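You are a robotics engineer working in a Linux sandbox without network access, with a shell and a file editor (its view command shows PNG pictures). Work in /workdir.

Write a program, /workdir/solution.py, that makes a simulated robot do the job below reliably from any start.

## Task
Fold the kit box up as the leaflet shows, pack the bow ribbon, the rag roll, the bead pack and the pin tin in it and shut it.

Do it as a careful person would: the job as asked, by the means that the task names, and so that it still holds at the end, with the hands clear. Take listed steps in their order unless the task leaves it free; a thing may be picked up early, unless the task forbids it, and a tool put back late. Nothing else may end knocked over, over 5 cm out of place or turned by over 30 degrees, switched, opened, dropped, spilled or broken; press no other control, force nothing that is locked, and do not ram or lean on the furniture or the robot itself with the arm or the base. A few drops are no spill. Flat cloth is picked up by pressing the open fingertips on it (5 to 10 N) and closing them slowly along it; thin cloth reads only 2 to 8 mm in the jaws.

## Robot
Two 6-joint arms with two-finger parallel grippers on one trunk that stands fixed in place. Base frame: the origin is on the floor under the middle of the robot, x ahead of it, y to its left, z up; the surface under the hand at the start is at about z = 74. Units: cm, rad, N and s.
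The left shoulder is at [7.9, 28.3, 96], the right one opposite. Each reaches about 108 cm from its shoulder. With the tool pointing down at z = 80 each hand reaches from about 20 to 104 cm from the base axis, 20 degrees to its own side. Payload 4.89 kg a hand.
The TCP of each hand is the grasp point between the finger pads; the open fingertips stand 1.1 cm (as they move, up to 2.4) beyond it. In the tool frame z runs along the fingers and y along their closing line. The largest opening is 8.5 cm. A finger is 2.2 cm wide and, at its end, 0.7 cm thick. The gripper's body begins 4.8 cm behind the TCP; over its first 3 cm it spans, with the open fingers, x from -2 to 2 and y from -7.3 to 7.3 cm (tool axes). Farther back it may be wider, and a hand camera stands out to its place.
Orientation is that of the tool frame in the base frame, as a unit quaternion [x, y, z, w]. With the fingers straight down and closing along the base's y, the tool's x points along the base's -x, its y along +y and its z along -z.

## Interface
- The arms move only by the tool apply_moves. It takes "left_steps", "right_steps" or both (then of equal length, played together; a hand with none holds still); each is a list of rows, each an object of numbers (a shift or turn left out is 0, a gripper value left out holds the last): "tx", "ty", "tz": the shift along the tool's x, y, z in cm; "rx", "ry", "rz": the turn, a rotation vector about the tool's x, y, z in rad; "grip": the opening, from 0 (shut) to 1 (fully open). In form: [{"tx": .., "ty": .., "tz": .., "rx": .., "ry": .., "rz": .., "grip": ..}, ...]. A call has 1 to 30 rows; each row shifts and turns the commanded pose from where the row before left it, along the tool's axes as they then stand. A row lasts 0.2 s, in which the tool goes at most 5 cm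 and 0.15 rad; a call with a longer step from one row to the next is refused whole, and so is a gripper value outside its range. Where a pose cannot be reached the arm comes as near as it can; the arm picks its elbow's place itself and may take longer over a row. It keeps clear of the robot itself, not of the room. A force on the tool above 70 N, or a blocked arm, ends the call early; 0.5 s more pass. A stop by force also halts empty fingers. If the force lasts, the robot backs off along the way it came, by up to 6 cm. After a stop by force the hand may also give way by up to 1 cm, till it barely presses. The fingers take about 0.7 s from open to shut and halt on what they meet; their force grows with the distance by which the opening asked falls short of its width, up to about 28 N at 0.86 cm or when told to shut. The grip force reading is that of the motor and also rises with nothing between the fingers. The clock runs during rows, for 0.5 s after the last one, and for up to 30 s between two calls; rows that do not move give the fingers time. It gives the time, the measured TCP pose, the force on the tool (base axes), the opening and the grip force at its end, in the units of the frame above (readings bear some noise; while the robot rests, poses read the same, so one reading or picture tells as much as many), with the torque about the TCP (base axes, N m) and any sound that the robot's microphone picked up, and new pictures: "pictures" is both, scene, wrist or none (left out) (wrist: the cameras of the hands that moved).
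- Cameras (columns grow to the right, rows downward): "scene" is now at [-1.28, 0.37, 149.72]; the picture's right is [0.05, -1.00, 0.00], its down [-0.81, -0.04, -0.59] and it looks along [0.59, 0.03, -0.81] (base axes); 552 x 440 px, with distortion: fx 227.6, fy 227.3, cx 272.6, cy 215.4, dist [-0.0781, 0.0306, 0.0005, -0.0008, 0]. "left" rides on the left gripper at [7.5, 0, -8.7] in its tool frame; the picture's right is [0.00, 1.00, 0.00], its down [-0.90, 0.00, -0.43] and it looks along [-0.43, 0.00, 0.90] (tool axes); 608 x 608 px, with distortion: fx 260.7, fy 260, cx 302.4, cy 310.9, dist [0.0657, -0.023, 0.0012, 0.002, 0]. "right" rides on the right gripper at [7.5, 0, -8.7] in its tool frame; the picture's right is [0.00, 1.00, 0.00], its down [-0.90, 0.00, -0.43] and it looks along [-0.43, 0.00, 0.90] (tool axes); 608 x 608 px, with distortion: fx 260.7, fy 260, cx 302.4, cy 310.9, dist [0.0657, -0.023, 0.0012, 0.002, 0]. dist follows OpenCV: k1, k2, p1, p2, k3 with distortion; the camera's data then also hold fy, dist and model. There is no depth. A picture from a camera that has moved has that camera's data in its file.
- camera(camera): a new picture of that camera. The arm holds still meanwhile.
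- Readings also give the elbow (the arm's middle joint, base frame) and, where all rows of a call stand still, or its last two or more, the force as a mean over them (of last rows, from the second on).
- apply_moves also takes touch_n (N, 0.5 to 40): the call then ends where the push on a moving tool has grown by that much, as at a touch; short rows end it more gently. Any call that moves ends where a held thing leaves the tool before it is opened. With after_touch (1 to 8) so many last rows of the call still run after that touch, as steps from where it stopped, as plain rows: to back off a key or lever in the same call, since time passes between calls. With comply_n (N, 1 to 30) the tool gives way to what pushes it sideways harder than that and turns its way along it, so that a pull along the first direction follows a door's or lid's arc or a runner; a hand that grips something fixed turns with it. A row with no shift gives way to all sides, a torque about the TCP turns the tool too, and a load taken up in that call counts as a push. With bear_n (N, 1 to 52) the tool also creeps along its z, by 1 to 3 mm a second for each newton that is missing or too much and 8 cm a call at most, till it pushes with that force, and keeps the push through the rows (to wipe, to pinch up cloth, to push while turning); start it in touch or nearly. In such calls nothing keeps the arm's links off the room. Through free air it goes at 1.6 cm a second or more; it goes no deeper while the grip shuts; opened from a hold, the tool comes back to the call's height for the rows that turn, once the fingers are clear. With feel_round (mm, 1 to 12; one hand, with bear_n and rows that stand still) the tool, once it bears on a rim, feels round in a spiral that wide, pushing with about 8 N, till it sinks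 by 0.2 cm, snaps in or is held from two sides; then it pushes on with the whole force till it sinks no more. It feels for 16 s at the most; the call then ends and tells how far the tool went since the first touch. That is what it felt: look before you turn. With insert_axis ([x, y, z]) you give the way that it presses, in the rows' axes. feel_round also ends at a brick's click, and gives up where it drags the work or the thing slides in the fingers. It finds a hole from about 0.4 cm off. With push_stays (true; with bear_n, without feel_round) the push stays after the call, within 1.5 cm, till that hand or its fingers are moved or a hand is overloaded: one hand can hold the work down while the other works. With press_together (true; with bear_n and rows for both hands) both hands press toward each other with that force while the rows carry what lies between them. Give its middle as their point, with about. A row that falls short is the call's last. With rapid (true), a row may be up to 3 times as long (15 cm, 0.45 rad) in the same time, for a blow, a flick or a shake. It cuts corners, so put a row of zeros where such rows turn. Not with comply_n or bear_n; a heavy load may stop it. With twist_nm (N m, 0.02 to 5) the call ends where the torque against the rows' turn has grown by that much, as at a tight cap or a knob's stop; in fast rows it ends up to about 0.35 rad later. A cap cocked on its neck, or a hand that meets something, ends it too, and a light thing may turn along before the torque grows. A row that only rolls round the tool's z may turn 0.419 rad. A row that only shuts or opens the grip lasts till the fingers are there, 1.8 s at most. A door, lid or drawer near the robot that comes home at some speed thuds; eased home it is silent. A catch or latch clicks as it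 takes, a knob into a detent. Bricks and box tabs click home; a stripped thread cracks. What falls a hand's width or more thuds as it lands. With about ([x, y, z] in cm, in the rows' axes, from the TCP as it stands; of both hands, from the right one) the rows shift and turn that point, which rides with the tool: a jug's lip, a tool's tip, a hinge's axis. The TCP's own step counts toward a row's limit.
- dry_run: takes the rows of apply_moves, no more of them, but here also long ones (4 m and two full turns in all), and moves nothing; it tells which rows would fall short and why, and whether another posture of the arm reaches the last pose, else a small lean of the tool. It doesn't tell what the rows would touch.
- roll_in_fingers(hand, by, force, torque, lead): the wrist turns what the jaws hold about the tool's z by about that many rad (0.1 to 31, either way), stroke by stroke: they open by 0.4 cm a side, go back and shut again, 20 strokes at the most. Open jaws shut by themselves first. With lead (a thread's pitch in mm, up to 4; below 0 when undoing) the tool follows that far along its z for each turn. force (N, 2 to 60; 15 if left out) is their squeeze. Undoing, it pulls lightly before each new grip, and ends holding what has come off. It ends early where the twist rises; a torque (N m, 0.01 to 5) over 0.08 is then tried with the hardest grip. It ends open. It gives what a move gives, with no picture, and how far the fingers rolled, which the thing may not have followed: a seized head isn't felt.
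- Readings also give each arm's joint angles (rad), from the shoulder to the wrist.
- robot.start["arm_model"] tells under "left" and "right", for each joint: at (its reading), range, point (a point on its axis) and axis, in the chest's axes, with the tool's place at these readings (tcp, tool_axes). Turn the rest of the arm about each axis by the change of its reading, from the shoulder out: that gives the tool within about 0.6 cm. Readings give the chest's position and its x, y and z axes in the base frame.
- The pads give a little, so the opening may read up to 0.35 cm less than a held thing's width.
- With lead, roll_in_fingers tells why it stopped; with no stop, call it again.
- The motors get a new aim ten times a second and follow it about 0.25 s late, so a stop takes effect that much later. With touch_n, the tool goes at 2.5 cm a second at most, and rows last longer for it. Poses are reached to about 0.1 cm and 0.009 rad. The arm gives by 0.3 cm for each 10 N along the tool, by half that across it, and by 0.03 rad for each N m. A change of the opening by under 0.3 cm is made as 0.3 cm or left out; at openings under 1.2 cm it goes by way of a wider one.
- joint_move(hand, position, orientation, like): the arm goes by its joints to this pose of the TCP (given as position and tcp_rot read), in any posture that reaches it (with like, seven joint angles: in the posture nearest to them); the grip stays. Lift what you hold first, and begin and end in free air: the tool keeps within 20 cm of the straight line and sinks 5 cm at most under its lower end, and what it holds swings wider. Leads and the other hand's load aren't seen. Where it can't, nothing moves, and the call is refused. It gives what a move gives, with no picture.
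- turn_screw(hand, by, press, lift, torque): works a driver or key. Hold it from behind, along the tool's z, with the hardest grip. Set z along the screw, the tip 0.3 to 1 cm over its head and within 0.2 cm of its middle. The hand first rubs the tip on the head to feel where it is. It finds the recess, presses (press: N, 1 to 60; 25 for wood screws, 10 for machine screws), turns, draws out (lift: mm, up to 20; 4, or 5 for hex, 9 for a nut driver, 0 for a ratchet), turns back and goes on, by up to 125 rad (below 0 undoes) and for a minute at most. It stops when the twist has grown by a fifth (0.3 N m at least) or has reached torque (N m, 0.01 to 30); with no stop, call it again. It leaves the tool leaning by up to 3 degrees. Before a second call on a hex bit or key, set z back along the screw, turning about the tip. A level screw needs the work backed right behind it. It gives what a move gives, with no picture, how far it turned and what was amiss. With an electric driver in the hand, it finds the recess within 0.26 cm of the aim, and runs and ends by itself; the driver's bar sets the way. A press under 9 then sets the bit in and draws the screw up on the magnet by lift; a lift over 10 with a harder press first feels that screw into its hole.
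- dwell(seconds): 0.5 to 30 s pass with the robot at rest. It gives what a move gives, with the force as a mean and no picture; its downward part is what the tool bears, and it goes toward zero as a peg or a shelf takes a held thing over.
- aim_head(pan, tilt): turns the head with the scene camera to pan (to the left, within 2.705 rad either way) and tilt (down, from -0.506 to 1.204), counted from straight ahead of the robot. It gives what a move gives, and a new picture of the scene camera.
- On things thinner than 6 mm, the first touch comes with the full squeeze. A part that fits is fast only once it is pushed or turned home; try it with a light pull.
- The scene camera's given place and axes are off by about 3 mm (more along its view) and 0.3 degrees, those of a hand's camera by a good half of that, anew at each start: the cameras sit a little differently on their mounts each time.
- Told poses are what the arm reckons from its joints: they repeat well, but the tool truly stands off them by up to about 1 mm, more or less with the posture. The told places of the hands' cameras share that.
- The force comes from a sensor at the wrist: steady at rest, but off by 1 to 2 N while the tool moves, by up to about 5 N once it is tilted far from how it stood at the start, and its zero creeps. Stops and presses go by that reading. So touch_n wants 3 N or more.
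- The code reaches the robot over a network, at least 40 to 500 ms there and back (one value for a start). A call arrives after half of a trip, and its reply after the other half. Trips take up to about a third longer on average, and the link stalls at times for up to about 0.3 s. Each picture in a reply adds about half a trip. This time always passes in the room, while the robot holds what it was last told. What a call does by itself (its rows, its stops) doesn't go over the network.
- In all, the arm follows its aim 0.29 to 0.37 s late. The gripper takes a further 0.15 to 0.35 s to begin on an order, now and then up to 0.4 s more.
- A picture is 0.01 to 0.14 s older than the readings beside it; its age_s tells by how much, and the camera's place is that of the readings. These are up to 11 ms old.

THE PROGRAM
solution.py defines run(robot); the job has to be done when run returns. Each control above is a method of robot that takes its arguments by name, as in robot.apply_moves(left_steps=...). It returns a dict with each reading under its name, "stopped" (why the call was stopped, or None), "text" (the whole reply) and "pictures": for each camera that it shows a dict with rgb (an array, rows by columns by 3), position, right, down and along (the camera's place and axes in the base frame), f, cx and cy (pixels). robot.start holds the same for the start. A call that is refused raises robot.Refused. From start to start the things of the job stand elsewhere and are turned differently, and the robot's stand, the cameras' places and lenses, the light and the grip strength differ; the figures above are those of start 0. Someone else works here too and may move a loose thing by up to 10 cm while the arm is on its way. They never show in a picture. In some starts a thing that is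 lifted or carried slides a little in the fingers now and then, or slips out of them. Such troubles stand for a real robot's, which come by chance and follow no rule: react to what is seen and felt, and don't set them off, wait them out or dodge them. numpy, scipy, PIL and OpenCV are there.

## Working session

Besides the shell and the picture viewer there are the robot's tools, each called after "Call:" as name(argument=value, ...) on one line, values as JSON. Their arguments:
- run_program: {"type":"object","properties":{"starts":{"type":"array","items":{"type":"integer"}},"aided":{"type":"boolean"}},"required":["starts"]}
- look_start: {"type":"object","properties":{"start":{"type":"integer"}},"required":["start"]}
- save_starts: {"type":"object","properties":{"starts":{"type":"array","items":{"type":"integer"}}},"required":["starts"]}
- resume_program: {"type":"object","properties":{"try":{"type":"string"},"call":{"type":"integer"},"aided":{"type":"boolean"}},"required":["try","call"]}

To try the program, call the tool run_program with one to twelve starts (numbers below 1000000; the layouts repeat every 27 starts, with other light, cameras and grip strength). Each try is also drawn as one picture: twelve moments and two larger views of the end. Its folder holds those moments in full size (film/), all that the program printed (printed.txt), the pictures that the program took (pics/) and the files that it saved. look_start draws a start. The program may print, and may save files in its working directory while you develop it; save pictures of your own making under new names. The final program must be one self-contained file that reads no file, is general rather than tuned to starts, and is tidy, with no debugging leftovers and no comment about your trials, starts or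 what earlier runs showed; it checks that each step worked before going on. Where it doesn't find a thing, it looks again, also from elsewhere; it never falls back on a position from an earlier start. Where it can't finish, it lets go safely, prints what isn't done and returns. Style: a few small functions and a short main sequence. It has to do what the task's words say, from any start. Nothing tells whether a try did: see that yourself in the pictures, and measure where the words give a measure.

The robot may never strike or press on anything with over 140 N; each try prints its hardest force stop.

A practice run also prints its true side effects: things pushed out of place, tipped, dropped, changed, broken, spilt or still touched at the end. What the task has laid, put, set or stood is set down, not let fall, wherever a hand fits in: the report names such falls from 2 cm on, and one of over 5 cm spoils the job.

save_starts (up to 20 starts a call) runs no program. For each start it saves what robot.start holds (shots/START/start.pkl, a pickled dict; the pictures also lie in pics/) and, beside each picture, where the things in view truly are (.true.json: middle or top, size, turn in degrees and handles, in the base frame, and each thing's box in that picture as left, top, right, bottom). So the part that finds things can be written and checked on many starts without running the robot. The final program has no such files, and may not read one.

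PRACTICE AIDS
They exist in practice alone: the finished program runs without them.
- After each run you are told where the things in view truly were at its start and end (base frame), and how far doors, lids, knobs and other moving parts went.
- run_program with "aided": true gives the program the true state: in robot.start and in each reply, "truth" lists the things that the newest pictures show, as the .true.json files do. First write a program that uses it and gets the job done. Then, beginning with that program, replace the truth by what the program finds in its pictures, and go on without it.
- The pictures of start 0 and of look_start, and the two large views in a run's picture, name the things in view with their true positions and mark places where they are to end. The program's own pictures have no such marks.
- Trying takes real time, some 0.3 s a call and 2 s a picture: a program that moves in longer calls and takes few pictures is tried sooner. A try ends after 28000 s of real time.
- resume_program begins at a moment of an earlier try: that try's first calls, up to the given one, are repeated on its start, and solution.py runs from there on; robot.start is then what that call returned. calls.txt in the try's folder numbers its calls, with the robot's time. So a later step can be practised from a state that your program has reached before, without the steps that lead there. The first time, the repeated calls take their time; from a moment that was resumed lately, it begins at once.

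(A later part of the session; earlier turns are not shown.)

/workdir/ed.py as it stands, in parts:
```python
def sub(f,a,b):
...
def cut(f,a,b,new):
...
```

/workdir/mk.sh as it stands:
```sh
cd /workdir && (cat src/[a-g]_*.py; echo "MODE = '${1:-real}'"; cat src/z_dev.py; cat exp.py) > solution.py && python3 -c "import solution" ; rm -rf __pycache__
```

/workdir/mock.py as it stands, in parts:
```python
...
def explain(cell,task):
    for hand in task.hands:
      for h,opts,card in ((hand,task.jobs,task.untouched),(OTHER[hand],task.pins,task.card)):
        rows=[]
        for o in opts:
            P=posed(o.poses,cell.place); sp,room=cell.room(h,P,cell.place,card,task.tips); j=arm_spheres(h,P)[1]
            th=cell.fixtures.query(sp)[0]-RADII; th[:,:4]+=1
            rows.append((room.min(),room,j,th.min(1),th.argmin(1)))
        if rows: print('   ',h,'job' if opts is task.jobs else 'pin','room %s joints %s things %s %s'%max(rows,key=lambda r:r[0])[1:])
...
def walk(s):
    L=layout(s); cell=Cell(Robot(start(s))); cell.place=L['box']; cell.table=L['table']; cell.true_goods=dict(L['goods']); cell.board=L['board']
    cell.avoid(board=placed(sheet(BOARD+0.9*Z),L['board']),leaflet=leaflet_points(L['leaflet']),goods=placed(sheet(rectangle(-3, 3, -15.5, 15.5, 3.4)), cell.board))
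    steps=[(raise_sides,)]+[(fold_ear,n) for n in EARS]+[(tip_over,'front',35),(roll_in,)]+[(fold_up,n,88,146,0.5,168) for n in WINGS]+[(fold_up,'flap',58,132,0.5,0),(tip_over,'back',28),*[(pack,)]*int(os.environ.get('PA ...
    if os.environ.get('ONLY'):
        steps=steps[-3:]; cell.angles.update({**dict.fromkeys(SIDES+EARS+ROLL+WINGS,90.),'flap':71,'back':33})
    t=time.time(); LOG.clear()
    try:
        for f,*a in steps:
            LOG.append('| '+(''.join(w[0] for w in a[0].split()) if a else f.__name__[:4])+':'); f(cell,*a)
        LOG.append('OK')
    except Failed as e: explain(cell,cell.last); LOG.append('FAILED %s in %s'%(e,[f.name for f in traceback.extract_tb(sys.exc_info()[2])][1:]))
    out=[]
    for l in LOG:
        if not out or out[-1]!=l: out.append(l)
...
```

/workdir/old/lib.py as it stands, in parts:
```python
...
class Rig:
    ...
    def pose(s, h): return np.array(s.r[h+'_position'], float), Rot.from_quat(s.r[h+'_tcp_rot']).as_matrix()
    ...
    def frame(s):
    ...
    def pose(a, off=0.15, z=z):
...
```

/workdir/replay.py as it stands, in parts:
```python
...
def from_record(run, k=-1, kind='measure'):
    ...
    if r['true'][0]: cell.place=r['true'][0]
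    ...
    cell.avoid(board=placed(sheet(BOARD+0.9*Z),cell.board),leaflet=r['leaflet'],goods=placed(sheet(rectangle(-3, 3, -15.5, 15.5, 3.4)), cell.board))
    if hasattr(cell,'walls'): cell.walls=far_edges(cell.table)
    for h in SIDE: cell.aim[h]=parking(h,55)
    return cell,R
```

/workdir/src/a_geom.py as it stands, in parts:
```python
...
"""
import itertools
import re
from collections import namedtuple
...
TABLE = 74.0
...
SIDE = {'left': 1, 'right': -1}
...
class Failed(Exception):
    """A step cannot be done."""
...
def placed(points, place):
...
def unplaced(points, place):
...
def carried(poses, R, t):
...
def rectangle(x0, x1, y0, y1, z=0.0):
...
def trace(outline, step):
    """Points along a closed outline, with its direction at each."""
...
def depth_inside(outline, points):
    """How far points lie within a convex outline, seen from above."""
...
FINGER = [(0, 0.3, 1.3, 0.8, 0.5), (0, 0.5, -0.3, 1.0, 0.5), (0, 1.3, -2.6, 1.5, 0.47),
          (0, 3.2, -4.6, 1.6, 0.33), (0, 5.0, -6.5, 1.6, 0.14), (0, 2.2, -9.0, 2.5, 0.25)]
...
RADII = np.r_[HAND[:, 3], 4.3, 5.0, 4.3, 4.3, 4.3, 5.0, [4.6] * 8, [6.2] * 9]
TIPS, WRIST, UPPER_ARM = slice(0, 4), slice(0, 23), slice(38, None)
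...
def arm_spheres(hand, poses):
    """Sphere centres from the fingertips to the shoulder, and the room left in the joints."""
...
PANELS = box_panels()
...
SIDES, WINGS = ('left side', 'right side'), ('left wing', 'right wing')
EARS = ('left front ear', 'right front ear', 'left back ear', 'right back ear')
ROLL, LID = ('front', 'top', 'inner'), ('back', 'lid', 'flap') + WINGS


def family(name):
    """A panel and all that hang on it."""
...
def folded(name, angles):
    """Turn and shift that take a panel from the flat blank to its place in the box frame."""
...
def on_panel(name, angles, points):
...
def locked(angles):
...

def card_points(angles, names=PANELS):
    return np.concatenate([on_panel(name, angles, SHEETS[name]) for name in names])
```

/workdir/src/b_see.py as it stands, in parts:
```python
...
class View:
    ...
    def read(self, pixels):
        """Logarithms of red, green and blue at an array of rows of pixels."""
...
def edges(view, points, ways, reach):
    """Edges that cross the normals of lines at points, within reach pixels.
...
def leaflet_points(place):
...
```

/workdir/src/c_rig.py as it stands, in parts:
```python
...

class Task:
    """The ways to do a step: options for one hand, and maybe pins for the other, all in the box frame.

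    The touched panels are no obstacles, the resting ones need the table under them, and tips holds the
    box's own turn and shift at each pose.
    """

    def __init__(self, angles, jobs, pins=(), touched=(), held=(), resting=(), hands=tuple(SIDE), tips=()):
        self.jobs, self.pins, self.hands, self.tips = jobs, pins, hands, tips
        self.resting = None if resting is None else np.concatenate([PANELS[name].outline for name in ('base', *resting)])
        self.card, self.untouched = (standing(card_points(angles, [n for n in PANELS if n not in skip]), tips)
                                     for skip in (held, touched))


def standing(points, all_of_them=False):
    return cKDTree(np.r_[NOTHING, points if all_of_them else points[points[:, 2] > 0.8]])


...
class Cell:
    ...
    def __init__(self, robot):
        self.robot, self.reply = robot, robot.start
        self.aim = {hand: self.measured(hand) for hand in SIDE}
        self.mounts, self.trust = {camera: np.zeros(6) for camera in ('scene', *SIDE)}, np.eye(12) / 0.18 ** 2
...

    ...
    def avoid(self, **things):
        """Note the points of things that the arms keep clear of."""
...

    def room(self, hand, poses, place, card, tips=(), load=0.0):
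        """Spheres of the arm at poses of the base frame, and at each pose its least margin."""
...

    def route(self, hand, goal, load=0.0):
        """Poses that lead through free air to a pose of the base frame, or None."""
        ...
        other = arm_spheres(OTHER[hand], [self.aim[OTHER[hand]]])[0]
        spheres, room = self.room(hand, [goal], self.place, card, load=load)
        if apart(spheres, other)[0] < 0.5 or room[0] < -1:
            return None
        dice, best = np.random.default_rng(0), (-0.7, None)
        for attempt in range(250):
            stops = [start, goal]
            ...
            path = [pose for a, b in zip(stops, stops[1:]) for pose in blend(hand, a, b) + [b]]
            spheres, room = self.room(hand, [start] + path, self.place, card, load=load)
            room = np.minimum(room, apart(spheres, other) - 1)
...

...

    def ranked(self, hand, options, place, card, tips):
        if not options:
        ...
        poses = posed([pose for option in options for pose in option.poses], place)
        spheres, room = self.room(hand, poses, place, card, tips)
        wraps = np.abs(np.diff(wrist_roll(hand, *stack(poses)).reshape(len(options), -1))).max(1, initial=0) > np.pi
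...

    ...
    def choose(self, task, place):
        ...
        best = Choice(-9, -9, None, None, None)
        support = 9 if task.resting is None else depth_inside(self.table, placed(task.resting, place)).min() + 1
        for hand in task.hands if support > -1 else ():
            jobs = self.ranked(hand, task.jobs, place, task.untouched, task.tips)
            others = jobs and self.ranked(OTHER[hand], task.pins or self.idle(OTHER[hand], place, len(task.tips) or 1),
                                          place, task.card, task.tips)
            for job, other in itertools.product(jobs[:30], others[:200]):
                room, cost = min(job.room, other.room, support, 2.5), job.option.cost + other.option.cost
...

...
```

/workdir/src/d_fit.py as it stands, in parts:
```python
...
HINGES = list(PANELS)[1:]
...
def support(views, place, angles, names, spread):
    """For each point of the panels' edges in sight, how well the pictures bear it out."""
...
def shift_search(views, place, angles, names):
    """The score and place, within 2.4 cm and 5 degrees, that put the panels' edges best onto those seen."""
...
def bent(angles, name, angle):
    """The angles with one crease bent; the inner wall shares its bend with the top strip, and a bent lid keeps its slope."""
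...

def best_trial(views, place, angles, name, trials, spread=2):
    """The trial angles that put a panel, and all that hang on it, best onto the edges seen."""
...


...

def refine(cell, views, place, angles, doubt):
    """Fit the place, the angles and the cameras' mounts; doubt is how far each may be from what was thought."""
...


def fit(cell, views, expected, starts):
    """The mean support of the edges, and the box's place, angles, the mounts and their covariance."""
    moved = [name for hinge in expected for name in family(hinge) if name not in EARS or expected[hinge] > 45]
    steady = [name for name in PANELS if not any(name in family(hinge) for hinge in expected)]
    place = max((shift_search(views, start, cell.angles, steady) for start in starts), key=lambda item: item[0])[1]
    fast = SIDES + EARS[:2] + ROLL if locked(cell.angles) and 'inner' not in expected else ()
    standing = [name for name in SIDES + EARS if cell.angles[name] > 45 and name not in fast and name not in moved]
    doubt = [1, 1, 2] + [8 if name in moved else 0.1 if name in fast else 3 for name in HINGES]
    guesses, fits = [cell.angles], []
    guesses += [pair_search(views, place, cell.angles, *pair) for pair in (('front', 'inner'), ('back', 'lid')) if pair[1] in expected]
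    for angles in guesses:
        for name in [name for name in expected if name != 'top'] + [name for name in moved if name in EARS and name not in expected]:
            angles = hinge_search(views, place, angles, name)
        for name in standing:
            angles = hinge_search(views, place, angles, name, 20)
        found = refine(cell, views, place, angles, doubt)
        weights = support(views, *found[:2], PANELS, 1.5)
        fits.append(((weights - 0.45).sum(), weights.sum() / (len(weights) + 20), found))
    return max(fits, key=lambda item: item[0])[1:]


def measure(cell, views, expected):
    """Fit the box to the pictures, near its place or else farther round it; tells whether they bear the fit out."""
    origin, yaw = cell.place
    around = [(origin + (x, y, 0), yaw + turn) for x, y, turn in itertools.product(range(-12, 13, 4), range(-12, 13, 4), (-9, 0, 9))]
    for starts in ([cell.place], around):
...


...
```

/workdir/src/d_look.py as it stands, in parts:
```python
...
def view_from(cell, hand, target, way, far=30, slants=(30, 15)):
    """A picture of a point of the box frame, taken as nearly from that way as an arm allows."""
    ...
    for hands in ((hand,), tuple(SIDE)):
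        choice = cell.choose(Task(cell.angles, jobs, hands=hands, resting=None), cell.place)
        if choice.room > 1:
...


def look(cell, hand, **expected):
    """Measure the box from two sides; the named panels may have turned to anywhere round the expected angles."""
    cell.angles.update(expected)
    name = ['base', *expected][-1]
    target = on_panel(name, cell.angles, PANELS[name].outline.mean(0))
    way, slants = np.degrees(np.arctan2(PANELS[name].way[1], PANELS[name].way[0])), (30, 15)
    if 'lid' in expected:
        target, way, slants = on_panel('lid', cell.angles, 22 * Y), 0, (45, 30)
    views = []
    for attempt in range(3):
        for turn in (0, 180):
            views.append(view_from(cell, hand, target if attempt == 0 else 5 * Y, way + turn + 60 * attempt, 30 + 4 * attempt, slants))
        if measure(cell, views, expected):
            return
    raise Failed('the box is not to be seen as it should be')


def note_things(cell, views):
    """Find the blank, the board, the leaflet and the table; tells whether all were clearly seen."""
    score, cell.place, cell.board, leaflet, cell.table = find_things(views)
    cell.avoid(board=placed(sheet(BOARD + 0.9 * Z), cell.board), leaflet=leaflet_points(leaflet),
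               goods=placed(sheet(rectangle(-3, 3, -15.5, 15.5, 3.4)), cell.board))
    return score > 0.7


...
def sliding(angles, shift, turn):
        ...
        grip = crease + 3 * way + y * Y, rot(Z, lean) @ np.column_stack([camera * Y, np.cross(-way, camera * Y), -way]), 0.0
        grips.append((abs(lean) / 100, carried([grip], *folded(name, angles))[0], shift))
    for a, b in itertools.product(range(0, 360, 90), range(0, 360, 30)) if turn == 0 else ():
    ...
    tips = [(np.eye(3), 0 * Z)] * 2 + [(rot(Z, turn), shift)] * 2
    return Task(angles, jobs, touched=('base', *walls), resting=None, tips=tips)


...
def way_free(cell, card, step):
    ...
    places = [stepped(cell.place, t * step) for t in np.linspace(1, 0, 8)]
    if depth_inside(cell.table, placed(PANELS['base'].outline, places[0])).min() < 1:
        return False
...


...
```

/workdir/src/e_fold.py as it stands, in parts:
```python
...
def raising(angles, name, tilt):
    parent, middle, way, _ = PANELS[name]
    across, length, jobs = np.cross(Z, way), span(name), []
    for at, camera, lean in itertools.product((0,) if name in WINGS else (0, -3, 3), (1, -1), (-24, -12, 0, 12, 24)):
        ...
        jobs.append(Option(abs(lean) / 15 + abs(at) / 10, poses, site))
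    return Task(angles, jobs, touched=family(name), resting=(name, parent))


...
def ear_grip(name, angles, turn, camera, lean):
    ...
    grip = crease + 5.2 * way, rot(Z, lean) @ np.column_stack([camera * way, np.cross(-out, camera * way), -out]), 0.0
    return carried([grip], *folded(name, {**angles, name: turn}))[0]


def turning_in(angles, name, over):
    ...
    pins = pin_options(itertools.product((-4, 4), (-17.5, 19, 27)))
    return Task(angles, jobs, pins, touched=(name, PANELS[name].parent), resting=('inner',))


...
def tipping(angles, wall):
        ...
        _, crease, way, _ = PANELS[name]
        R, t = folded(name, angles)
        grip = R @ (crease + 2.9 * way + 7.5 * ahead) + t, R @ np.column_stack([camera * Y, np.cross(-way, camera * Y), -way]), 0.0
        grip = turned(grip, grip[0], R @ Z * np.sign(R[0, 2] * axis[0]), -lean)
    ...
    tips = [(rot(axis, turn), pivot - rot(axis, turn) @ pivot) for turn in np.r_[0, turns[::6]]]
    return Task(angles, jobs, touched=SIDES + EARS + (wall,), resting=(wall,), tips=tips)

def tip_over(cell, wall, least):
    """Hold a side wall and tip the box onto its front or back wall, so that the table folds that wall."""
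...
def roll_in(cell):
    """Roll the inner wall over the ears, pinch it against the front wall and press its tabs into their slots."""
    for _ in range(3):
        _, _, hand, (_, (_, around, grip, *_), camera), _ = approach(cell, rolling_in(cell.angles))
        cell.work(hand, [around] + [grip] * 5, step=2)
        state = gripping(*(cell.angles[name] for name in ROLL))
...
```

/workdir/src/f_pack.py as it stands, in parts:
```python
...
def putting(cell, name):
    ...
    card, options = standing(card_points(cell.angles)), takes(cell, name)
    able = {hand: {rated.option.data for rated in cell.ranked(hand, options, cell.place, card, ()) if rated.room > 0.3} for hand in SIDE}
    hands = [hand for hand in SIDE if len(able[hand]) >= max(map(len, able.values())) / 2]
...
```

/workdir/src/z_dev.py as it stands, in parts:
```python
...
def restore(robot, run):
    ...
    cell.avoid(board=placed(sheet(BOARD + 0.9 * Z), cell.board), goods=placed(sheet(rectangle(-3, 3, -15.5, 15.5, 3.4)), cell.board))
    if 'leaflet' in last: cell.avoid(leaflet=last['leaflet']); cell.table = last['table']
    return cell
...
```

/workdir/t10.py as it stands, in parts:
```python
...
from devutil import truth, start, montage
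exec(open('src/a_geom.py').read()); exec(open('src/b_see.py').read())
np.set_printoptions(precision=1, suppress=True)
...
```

View /workdir/m1.png

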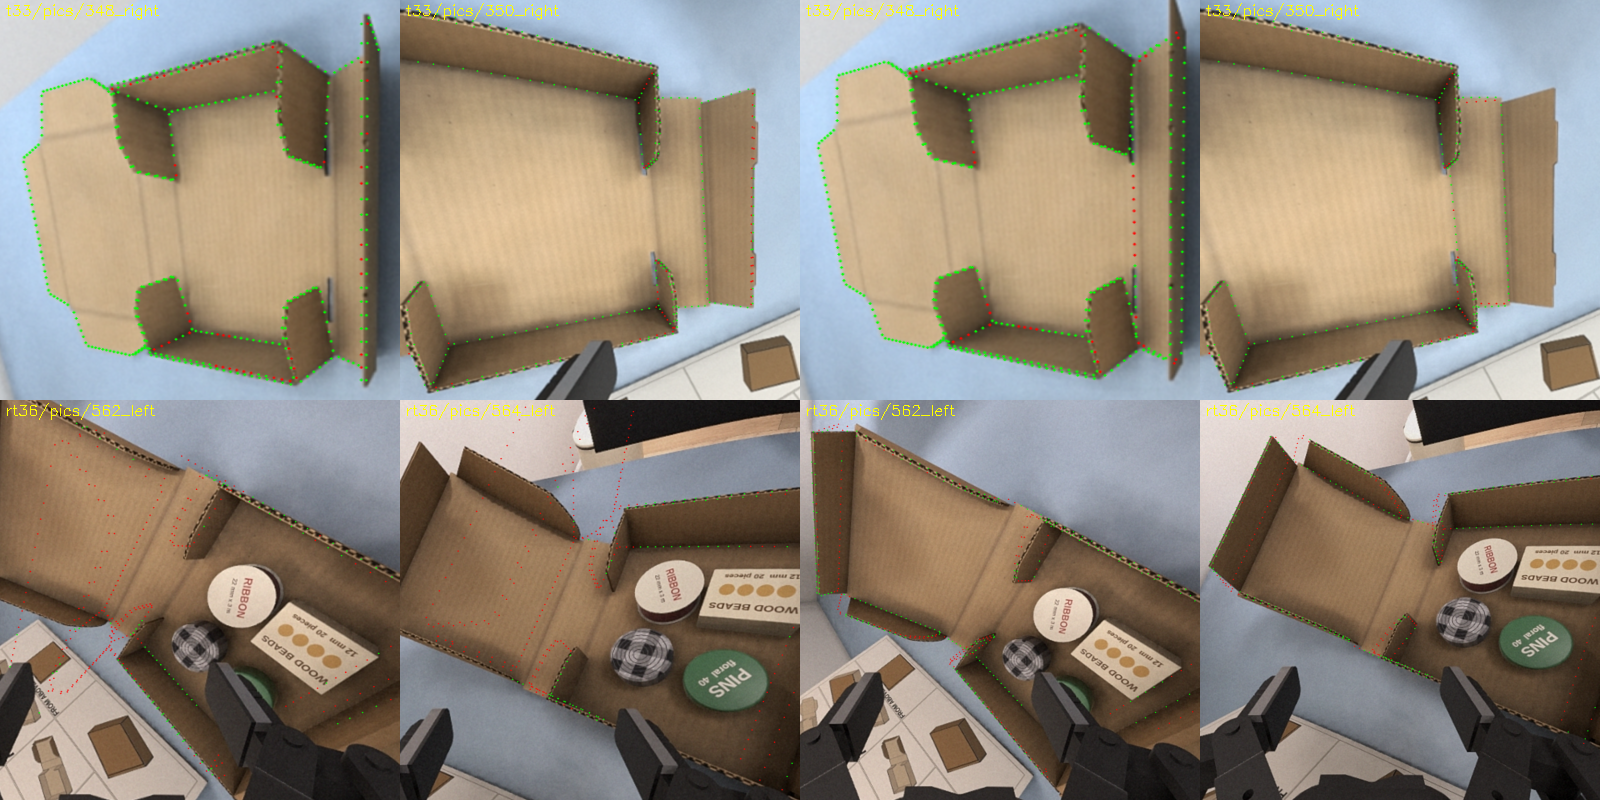

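```bash
cd /workdir && python3 - <<'E'
from ed import *
f='src/d_fit.py'
cut(f,'def best_trial','def refine','''def best_trial(views, place, name, trials, spread):
    """Of pairs of a cost and angles, the angles that put a panel and all that hang on it best onto the edges seen."""
    return max(trials, key=lambda trial: (support(views, place, trial[1], family(name), spread) - 0.45).sum() - trial[0])[1]


def hinge_search(views, place, angles, name, reach=120):
    """Try the bends of one crease that lie within reach."""
    bends = np.arange(-30 if name in EARS else -3, 100 if name in ROLL + LID[:2] else 125, 1.5 if name in LID[:2] else 3)
    costs = 7 * np.abs(bends - angles[name]) / reach
    trials = [(cost, bent(angles, name, angle)) for cost, angle in zip(costs, bends) if cost < 7]
    return best_trial(views, place, name, [(0, angles)] + trials, 2)


def pair_search(views, place, angles, wall, leaf):
    """Try the bends of a wall together with those that the leaf on it can keep."""
    trials = [(0, bent({**angles, wall: a}, leaf, b)) for a in range(2, 96, 4) for b in range(0, min(a + 50, 98), 2)]
    return best_trial(views, place, wall, trials, 3)


''')
cut(f,'def fit(','def measure','''def fit(cell, views, expected, starts):
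    """The mean support of the edges, and the box's place, angles, the mounts and their covariance."""
    moved = [name for hinge in expected for name in family(hinge)]
    steady = [name for name in PANELS if name not in moved]
    place = max((shift_search(views, start, cell.angles, steady) for start in starts), key=lambda item: item[0])[1]
    fast = SIDES + EARS[:2] + ROLL if locked(cell.angles) and 'inner' not in expected else ()
    pair = next((names for names in (ROLL, LID[:2]) if names[-1] in expected), ())
    doubt, fits = [1, 1, 2] + [8 if name in moved else 0.1 if name in fast else 3 for name in HINGES], []
    for angles in [cell.angles] + ([pair_search(views, place, cell.angles, pair[0], pair[-1])] if pair else []):
        for name in SIDES + EARS + ROLL + LID:
            if name in expected and name not in pair or name in EARS and name in moved and angles[PANELS[name].parent] > 45:
                angles = hinge_search(views, place, angles, name)
            elif name in SIDES + EARS and name not in fast and angles[name] > 45:
                angles = hinge_search(views, place, angles, name, 21)
        found = refine(cell, views, place, angles, doubt)
        weights = support(views, *found[:2], PANELS, 1.5)
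        fits.append(((weights - 0.45).sum(), weights.sum() / (len(weights) + 20), found))
    return max(fits, key=lambda item: item[0])[1:]


''')
sub(f,"itertools.product(range(-12, 13, 4), range(-12, 13, 4), (-9, 0, 9))","itertools.product(range(-16, 17, 4), range(-16, 17, 4), (-9, 0, 9))")
f='src/c_rig.py'
cut(f,'class Task','def standing','''class Task:
    """The ways to do a step: options for one hand, and maybe pins for the other, all in the box frame.

    The touched panels are no obstacles for the working fingers, the held ones for neither hand.  The footing
    needs the table under it, and tips holds the box's own turn and shift at each pose.
    """

    def __init__(self, angles, jobs, pins=(), touched=(), held=(), footing=FOOTING, hands=tuple(SIDE), tips=()):
        self.jobs, self.pins, self.footing, self.hands, self.tips = jobs, pins, footing, hands, tips
        self.card, self.untouched = (standing(card_points(angles, [n for n in PANELS if n not in skip]), tips)
                                     for skip in (held, (*held, *touched)))


''')
cut(f,'    def room(','    def route','''    def room(self, hand, poses, place, card, untouched, tips=(), load=0.0):
        """Spheres of the arm at poses of the base frame, and at each pose its least margin."""
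        spheres, joints = arm_spheres(hand, poses)
        local = unplaced(spheres, place)
        for k, (R, t) in enumerate(tips):
            local[k::len(tips)] = (local[k::len(tips)] - t) @ R
        sizes, heights = RADII.copy(), spheres[..., 2] - TABLE
        sizes[TIPS] += load - 1
        things = self.fixtures.query(spheres, distance_upper_bound=9)[0] - sizes
        walls = np.hstack([tree.query(part, distance_upper_bound=7.5)[0]
                           for tree, part in zip((untouched, card), np.split(local, [2 * len(FINGER)], 1))]) - sizes
        brink = np.where(heights[:, TIPS] < 1.5, depth_inside(self.table, spheres[:, TIPS]) - 1, 9)
        return spheres, np.min([joints, things.min(1), 3 * walls.min(1), 3 * (heights - sizes)[:, TIPS.stop:].min(1), brink.min(1)], 0)

''')
sub(f,"self.room(hand, [goal], self.place, card, load=load)","self.room(hand, [goal], self.place, card, card, load=load)")
sub(f,"self.room(hand, [start] + path, self.place, card, load=load)","self.room(hand, [start] + path, self.place, card, card, load=load)")
sub(f,"        dice, best = np.random.default_rng(0), (-0.7, None)\n","        dice, best = self.dice, (-0.7, None)\n")
sub(f,"        self.robot, self.reply = robot, robot.start\n","        self.robot, self.reply, self.dice, self.unseen = robot, robot.start, np.random.default_rng(0), {}\n")
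sub(f,"    def ranked(self, hand, options, place, card, tips):","    def ranked(self, hand, options, place, card, untouched, tips=()):")
sub(f,"self.room(hand, poses, place, card, tips)","self.room(hand, poses, place, card, untouched, tips)")
sub(f,"        support = 9 if task.resting is None else depth_inside(self.table, placed(task.resting, place)).min() + 1\n",
"        support = 9 if task.footing is None else depth_inside(self.table, placed(task.footing, place)).min() + 1\n")
sub(f,"self.ranked(hand, task.jobs, place, task.untouched, task.tips)","self.ranked(hand, task.jobs, place, task.card, task.untouched, task.tips)")
sub(f,"place, task.card, task.tips)\n            for job","place, task.card, task.card, task.tips)\n            for job")
f='src/a_geom.py'
sub(f,"ROLL, LID = ('front', 'top', 'inner'), ('back', 'lid', 'flap') + WINGS\n","""ROLL, LID = ('front', 'top', 'inner'), ('back', 'lid', 'flap') + WINGS
FOOTING = np.r_[rectangle(-8, 8, -6, 7), [16 * Y]]
""")
sub(f,"def card_points(",'''def upheld(angles):
    """A standing side is gripped a little farther in than it leans, lest each grip open it more."""
    return {**angles, **{name: min(angles[name] + 5, 90) for name in SIDES if angles[name] > 65}}


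def card_points(''')
f='src/b_see.py'
s=open(f).read()+'''

def wall_points(table):
    """The room's walls rise from the table's far edges."""
    corners = cv2.boxPoints(cv2.minAreaRect(np.float32(table[:, :2])))
    points, ways = trace(np.c_[corners, np.zeros(4)], 3)
    far = np.abs(np.cross(points, ways)[:, 2]) > 70
    return np.concatenate([0.975 * points[far] + z * Z for z in range(75, 150, 3)])
'''
open(f,'w').write(s)
f='src/d_look.py'
sub(f,"hands=hands, resting=None)","hands=hands, footing=None)")
sub(f,"leaflet=leaflet_points(leaflet),\n","leaflet=leaflet_points(leaflet), walls=wall_points(cell.table),\n")
sub(f,"resting=None, tips=tips)","footing=None, tips=tips)")
sub(f,"placed(PANELS['base'].outline, places[0])).min() < 1:","placed(FOOTING, places[0])).min() < 1:")
sub(f,"carried([grip], *folded(name, angles))[0], shift))","carried([grip], *folded(name, upheld(angles)))[0], shift))")
cut(f,'def look(','def note_things','''def look(cell, hand, **expected):
    """Measure the box from two sides; the named panels may have turned to anywhere round the expected angles."""
    expected = cell.unseen = {**cell.unseen, **expected}
    cell.angles.update(expected)
    name = ['base', *expected][-1]
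    target, way = on_panel(name, cell.angles, PANELS[name].outline.mean(0)), np.degrees(np.arctan2(*PANELS[name].way[1::-1]))
    if 'lid' in expected:
        target, way = on_panel('lid', cell.angles, 22 * Y), 0
    views, slants = [], (45, 30) if 'lid' in expected or expected.get(name, 90) < 36 else (30, 15)
    for attempt, turn in itertools.product(range(4), (0, 180)):
        with contextlib.suppress(Failed):
            views.append(view_from(cell, hand, target if attempt == 0 else 5 * Y, way + turn + 50 * attempt, 30 + 3 * attempt, slants))
        if turn and len(views) > 1 and measure(cell, views, expected):
            cell.unseen = {}
            return
    raise Failed('the box is not to be seen as it should be')


''')
sub('src/a_geom.py',"import itertools\n","import contextlib\nimport itertools\n")
f='src/e_fold.py'
sub(f,"touched=family(name), resting=(name, parent))","touched=family(name))")
sub(f,"    parent, middle, way, _ = PANELS[name]\n","    _, middle, way, _ = PANELS[name]\n")
sub(f,"touched=(name, PANELS[name].parent), resting=('inner',))","touched=(name, PANELS[name].parent))")
sub(f,"*folded(name, {**angles, name: turn}))[0]","*folded(name, {**upheld(angles), name: turn}))[0]")
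sub(f,"        R, t = folded(name, angles)\n        grip = R @ (crease + 2.9","        R, t = folded(name, upheld(angles))\n        grip = R @ (crease + 2.9")
sub(f,"resting=(wall,), tips=tips)","footing=np.r_[FOOTING, PANELS[wall].outline], tips=tips)")
sub(f,"    for _ in range(3):\n        _, _, hand, (_, (_, around, grip, *_), camera), _ =","    for _ in range(3):\n        tip_over(cell, 'front', 35)\n        _, _, hand, (_, (_, around, grip, *_), camera), _ =")
f='src/f_pack.py'
sub(f,"cell.ranked(hand, options, cell.place, card, ())","cell.ranked(hand, options, cell.place, card, card)")
sub('mock.py',"cell.room(h,P,cell.place,card,task.tips)","cell.room(h,P,cell.place,task.card,card,task.tips)")
sub('mock.py',"leaflet=leaflet_points(L['leaflet']),goods","walls=wall_points(L['table']*[1,0.97,1]+[3,0,0]),leaflet=leaflet_points(L['leaflet']),goods")
sub('replay.py',"    if hasattr(cell,'walls'): cell.walls=far_edges(cell.table)\n","    cell.avoid(walls=wall_points(cell.table))\n")
sub('src/z_dev.py',"cell.table = last['table']","cell.table = last['table']; cell.avoid(walls=wall_points(cell.table))")
E
export OMP_NUM_THREADS=1 OPENBLAS_NUM_THREADS=1; (PACK=0 python3 mock.py 0 2 4 6 8 10 12 14 16 18 20 22 24 26 > o0.txt 2>&1 & PACK=0 python3 mock.py 1 3 5 7 9 11 13 15 17 19 21 23 25 > o1.txt 2>&1; wait); cat o0.txt o1.txt | cut -c1-420
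```

```text
Still running in the background as job /tmp/bash_jobs.1000/7eaef1a1479b (pid 11406).
```

```bash
cd /workdir && cat /tmp/bash_jobs.1000/7eaef1a1479b/stdout | sed 's/| //g' | cut -c1-330; cat /tmp/bash_jobs.1000/7eaef1a1479b/stderr | tail
```

```text
0 rais: l2.4 l2.1 lfe: l2.5 rfe: l2.5 lbe: slide[ 2.  2. -6.] r1.7 rbe: r2.5 f: slide[-2.  2. -6.] r1.6 roll: r1.8 lw: slide[ 2.  0. -6.] r2.0 rw: slide[ 6. -4. 24.] r1.6 f: r2.5 b: r2.5 rais: r2.5 shut: l1.9 OK 21s 4682 rows
2 rais: r2.3 slide[-4.  0.  0.] r1.9 lfe: l2.5 rfe: r1.7 lbe: r2.4 rbe: r2.5 f: r2.5 roll: r2.1 lw: r0.7 rw: r0.4 f: r1.6 b: slide[ 0.  0. -6.] r2.4 rais: r2.5 shut: l2.3 OK 16s 4699 rows
4 rais: slide[-4.  0.  0.] r2.4 r1.2 lfe: slide[  0.  -2. -12.] r1.1 rfe: r1.3 lbe: r2.5 rbe: r2.5 f: slide[-2.  0. 12.] r2.5 roll: r2.5 lw: r2.4 rw: r2.5 f: r2.5 b: r2.5 rais: r2.5 shut: slide[ 4. -6.  0.] l1.7 OK 53s 4391 rows
6 rais: r1.0 slide[-4.  6. 12.] r1.4 lfe: slide[  0.   0. -12.] r1.1 rfe: r1.3 lbe: r2.5 rbe: r2.5 f: slide[ 0.  0. -6.] r1.7 roll: r2.5 lw: r2.5 rw: slide[-4.  0. 12.] r1.8 f: r2.5 b: r2.5 rais: r2.5 shut: slide[  8. -12.  12.] l1.5 OK 56s 4536 rows
8 rais: r2.1 r2.0 lfe: l0.8 rfe: l2.5 lbe: r2.5 rbe: r2.5 f: slide[0. 2. 0.] r1.4 roll: r2.1 lw: r2.5 rw: slide[-4. -2. 12.] r1.7 f: r2.5 b: r2.5 rais: r2.5 shut: l1.9 OK 18s 4585 rows
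10 rais: r2.4 slide[-4.  0.  0.] l2.4 lfe: l2.5 rfe: r1.7 lbe: slide[ 4.  0. -6.] r2.1 rbe: r2.5 f: r2.5 roll: r2.3 lw: slide[ 0. -2. -6.] r1.6 rw: slide[ 4.  0. 24.] r1.6 f: r2.5 b: r2.5 rais: r2.5 shut: l1.9 OK 27s 5035 rows
12 rais: l2.4 lfe: l2.5 rfe: l2.5 lbe: r2.5 rbe: r2.5 f: l1.5 roll: slide[ 0. -2. -6.] l2.0 lw: r2.5 rw: slide[-2. -6. 18.] l1.5 f: r2.5 b: r2.5 rais: l2.5 shut: l1.9 OK 20s 4459 rows
14 rais: r2.4 slide[-4.  0. 12.] l1.5 lfe: l2.5 rfe: l2.5 lbe: slide[ 2.  0. -6.] r2.0 rbe: r2.5 f: r1.7 roll: r2.2 lw: slide[ 2. -2. -6.] r2.4 rw: slide[ 0. -2. 12.] r1.8 f: r2.5 b: r2.5 rais: r2.5 shut: l1.9 OK 19s 4712 rows
16 rais: slide[-6.  4.  0.] r1.9 r0.8 lfe: slide[  0.  -2. -12.] r1.1 rfe: slide[-4.  0.  0.] r1.7 lbe: r2.5 rbe: r2.5 f: slide[-4.  0. 18.] r1.6 roll: r2.2 lw: r2.2 rw: r2.5 f: r2.5 b: r2.5 rais: r2.5 shut: slide[ 2. -6.  0.] l1.7 OK 71s 4855 rows
18 rais: r2.0 r1.4 lfe: slide[ -2.  -4. -18.] r1.1 rfe: r0.3 lbe: r2.5 rbe: r2.5 f: slide[  0.   0. -12.] r1.5 roll: r2.5 lw: r1.6 rw: slide[-4. -2. 12.] r1.9 f: r2.5 b: r2.5 rais: r2.5 shut: slide[10. -8. 30.] l1.5 OK 69s 4761 rows
20 rais: r1.5 slide[-4.  0.  0.] r1.5 lfe: slide[  0.  -6. -24.] r1.1 rfe: slide[  2.  -4. -12.] l2.1 lbe: r2.5 rbe: slide[-4.  2. 12.] r2.3 f: slide[-4.  4. 24.] r1.2 roll: r2.4 lw: slide[ 0.  0. -6.] r1.8 rw: r2.5 f: r2.5 b: r2.0 rais: r2.5 shut: slide[  4. -10.   0.] l1.8 OK 87s 5027 rows
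22 rais: slide[4. 6. 0.] r0.9 slide[ 0.  0. 18.] l1.7 lfe: l2.5 rfe: l2.5 lbe: r2.5 rbe: r2.5 f: slide[-2.  4.  6.] r1.5 roll: r2.2 lw: slide[ 0. -2. -6.] r1.6 rw: slide[-12. -20. -30.] r2.5 f: r2.5 b: l2.5 rais: l2.5 shut: l1.9 !shut_lid j-0.2 a2.0 f12.7 OK 35s 4686 rows
24 rais: r2.4 r0.9 lfe: slide[ -2.  -4. -36.] r1.0 rfe: r1.7 lbe: r2.5 rbe: r2.5 f: slide[-2.  2. 12.] r1.5 roll: r2.5 lw: r2.2 rw: r2.5 f: r2.5 b: r2.5 rais: r2.5 shut: slide[ 4. -4.  6.] l1.6 OK 71s 4847 rows
26 rais: r2.2 slide[-2.  0.  0.] r2.0 lfe: slide[  2.   0. -42.] r1.1 rfe: slide[  0.  -2. -18.] l1.4 lbe: r2.5 rbe: slide[-4.  2.  6.] r2.0 f: slide[-4.  4.  0.] r1.3 roll: r2.5 lw: r2.3 rw: slide[-2. -2. 24.] r1.7 f: r2.5 b: r2.5 rais: r2.5 shut: slide[  8. -10.   6.] l1.7 OK 61s 5183 rows
1 rais: r0.7 r0.5 !bend_over j0.9 a33.8 f-0.3 !bend_over j0.9 a34.0 f-0.3 lfe: r1.1 rfe: r1.7 lbe: r2.5 rbe: r2.5 f: slide[0. 2. 6.] r2.3 roll: r2.5 lw: r2.5 rw: slide[0. 0. 6.] r2.5 f: r2.5 b: r2.5 rais: r2.5 shut: slide[ 2. -4.  6.] l1.5 OK 15s 4278 rows
3 rais: r2.1 slide[-2.  0.  0.] r1.9 lfe: l2.5 rfe: r1.7 lbe: slide[ 2.  0. -6.] r2.3 rbe: r2.5 f: r0.8 roll: r2.1 lw: slide[ 0. -2. -6.] r1.5 rw: slide[ 4. -2. 24.] r1.6 f: r2.4 b: r2.5 rais: r2.5 shut: l1.9 OK 16s 4916 rows
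5 rais: r1.9 slide[-2.  0.  6.] r1.5 lfe: slide[ -2.   0. -30.] r1.1 rfe: slide[-4.  0.  0.] r1.7 lbe: r2.5 rbe: r2.2 f: slide[ -4.   4. -12.] r1.7 roll: r2.5 lw: r2.4 rw: r0.8 f: r2.5 b: r2.5 rais: r2.5 shut: slide[10. -6.  6.] l1.8 OK 45s 4998 rows
7 rais: r1.9 slide[-4. -2. -6.] r1.9 lfe: slide[  0.  -2. -18.] r1.1 rfe: slide[-4. -2.  6.] r1.5 lbe: r2.5 rbe: r2.5 f: slide[-2.  8.  0.] r1.5 roll: r2.5 lw: r2.2 rw: r2.5 f: r2.5 b: r2.5 rais: r2.5 shut: slide[  6. -10.  12.] l1.9 OK 68s 4688 rows
9 rais: r1.9 slide[-4.  0. 12.] r1.5 lfe: slide[ 2. -6. 12.] l2.1 rfe: slide[ -8.   8. -36.] r1.7 lbe: r2.5 rbe: r2.5 f: slide[-4.  0. 12.] r1.5 roll: r2.2 lw: r2.2 rw: r2.5 f: r2.5 b: r2.5 rais: r2.5 shut: slide[ 2. -4.  0.] l1.6 OK 51s 5018 rows
11 rais: r1.9 slide[-2.  0.  0.] r1.6 lfe: slide[ 4. -4. 24.] l1.4 rfe: slide[ -8.   8. -36.] r1.7 lbe: r2.5 rbe: r2.5 f: slide[-2.  2.  6.] r1.6 roll: r2.4 lw: r2.1 rw: r2.5 f: r2.5 b: r2.5 rais: r2.5 shut: slide[ 2. -6.  0.] l1.8 OK 75s 5108 rows
13 rais: l1.7 r1.4 lfe: l2.5 rfe: l2.5 lbe: slide[ 4. -2.  0.] r1.8 rbe: r2.5 f: r2.5 roll: r1.9 lw: slide[ 2. -2. -6.] r2.0 rw: slide[ 0. -2.  6.] r2.0 f: r2.3 b: r2.5 rais: r2.5 shut: l1.9 OK 15s 4538 rows
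15 rais: r1.5 l0.6 lfe: l0.7 rfe: l2.5 lbe: slide[ 2.  2. -6.] r2.0 rbe: r2.5 f: r1.4 roll: r2.4 lw: slide[ 0. -2. -6.] r1.8 rw: slide[ 6.  0. 24.] r1.9 f: r2.5 b: r2.5 rais: r2.5 shut: l1.9 OK 18s 4613 rows
17 rais: r2.3 r0.7 lfe: slide[ 2. -2.  6.] l1.5 rfe: l1.9 lbe: r2.5 rbe: r2.5 f: r2.5 roll: r2.3 lw: r0.3 rw: slide[ 0. -2.  6.] r1.5 f: r2.5 b: r2.5 rais: r2.5 shut: l1.9 OK 17s 4429 rows
19 rais: r1.2 slide[-4.  0. 18.] r1.5 lfe: slide[ 4. -6. 24.] l1.6 rfe: r1.6 lbe: r0.5 rbe: r2.5 f: slide[-2.  0. -6.] r2.2 roll: slide[  2.  -4. -12.] r2.2 lw: r0.6 rw: slide[ 0. -2.  0.] r1.3 f: r2.5 b: r1.6 rais: r2.5 shut: l2.2 OK 68s 5047 rows
21 rais: r2.4 r0.9 lfe: slide[ -2.  -2. -42.] r1.1 rfe: r1.3 lbe: r2.5 rbe: r2.5 f: slide[-2.  2.  6.] r1.8 roll: r2.5 lw: r2.5 rw: r2.5 f: r2.5 b: r2.5 rais: r2.5 shut: slide[  8. -10.   6.] l1.9 OK 100s 4402 rows
23 rais: r2.0 r0.8 lfe: r1.1 rfe: r1.3 lbe: r2.5 rbe: r2.5 f: slide[-2.  2.  6.] r2.3 roll: r2.5 lw: r2.5 rw: slide[-2.  0.  6.] r2.3 f: r2.5 b: r2.5 rais: r2.5 shut: slide[  6. -14.  24.] l1.6 OK 27s 4127 rows
25 rais: slide[-6.  4.  0.] r1.9 slide[-2.  0.  6.] r1.3 lfe: slide[  0.   0. -12.] r1.1 rfe: r0.9 lbe: r2.5 rbe: r2.5 f: r0.8 roll: r2.5 lw: r2.5 rw: slide[-2.  0. 12.] r2.4 f: r2.5 b: r2.5 rais: r2.5 shut: slide[ 10. -10.   0.] l1.8 OK 76s 4703 rows
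```

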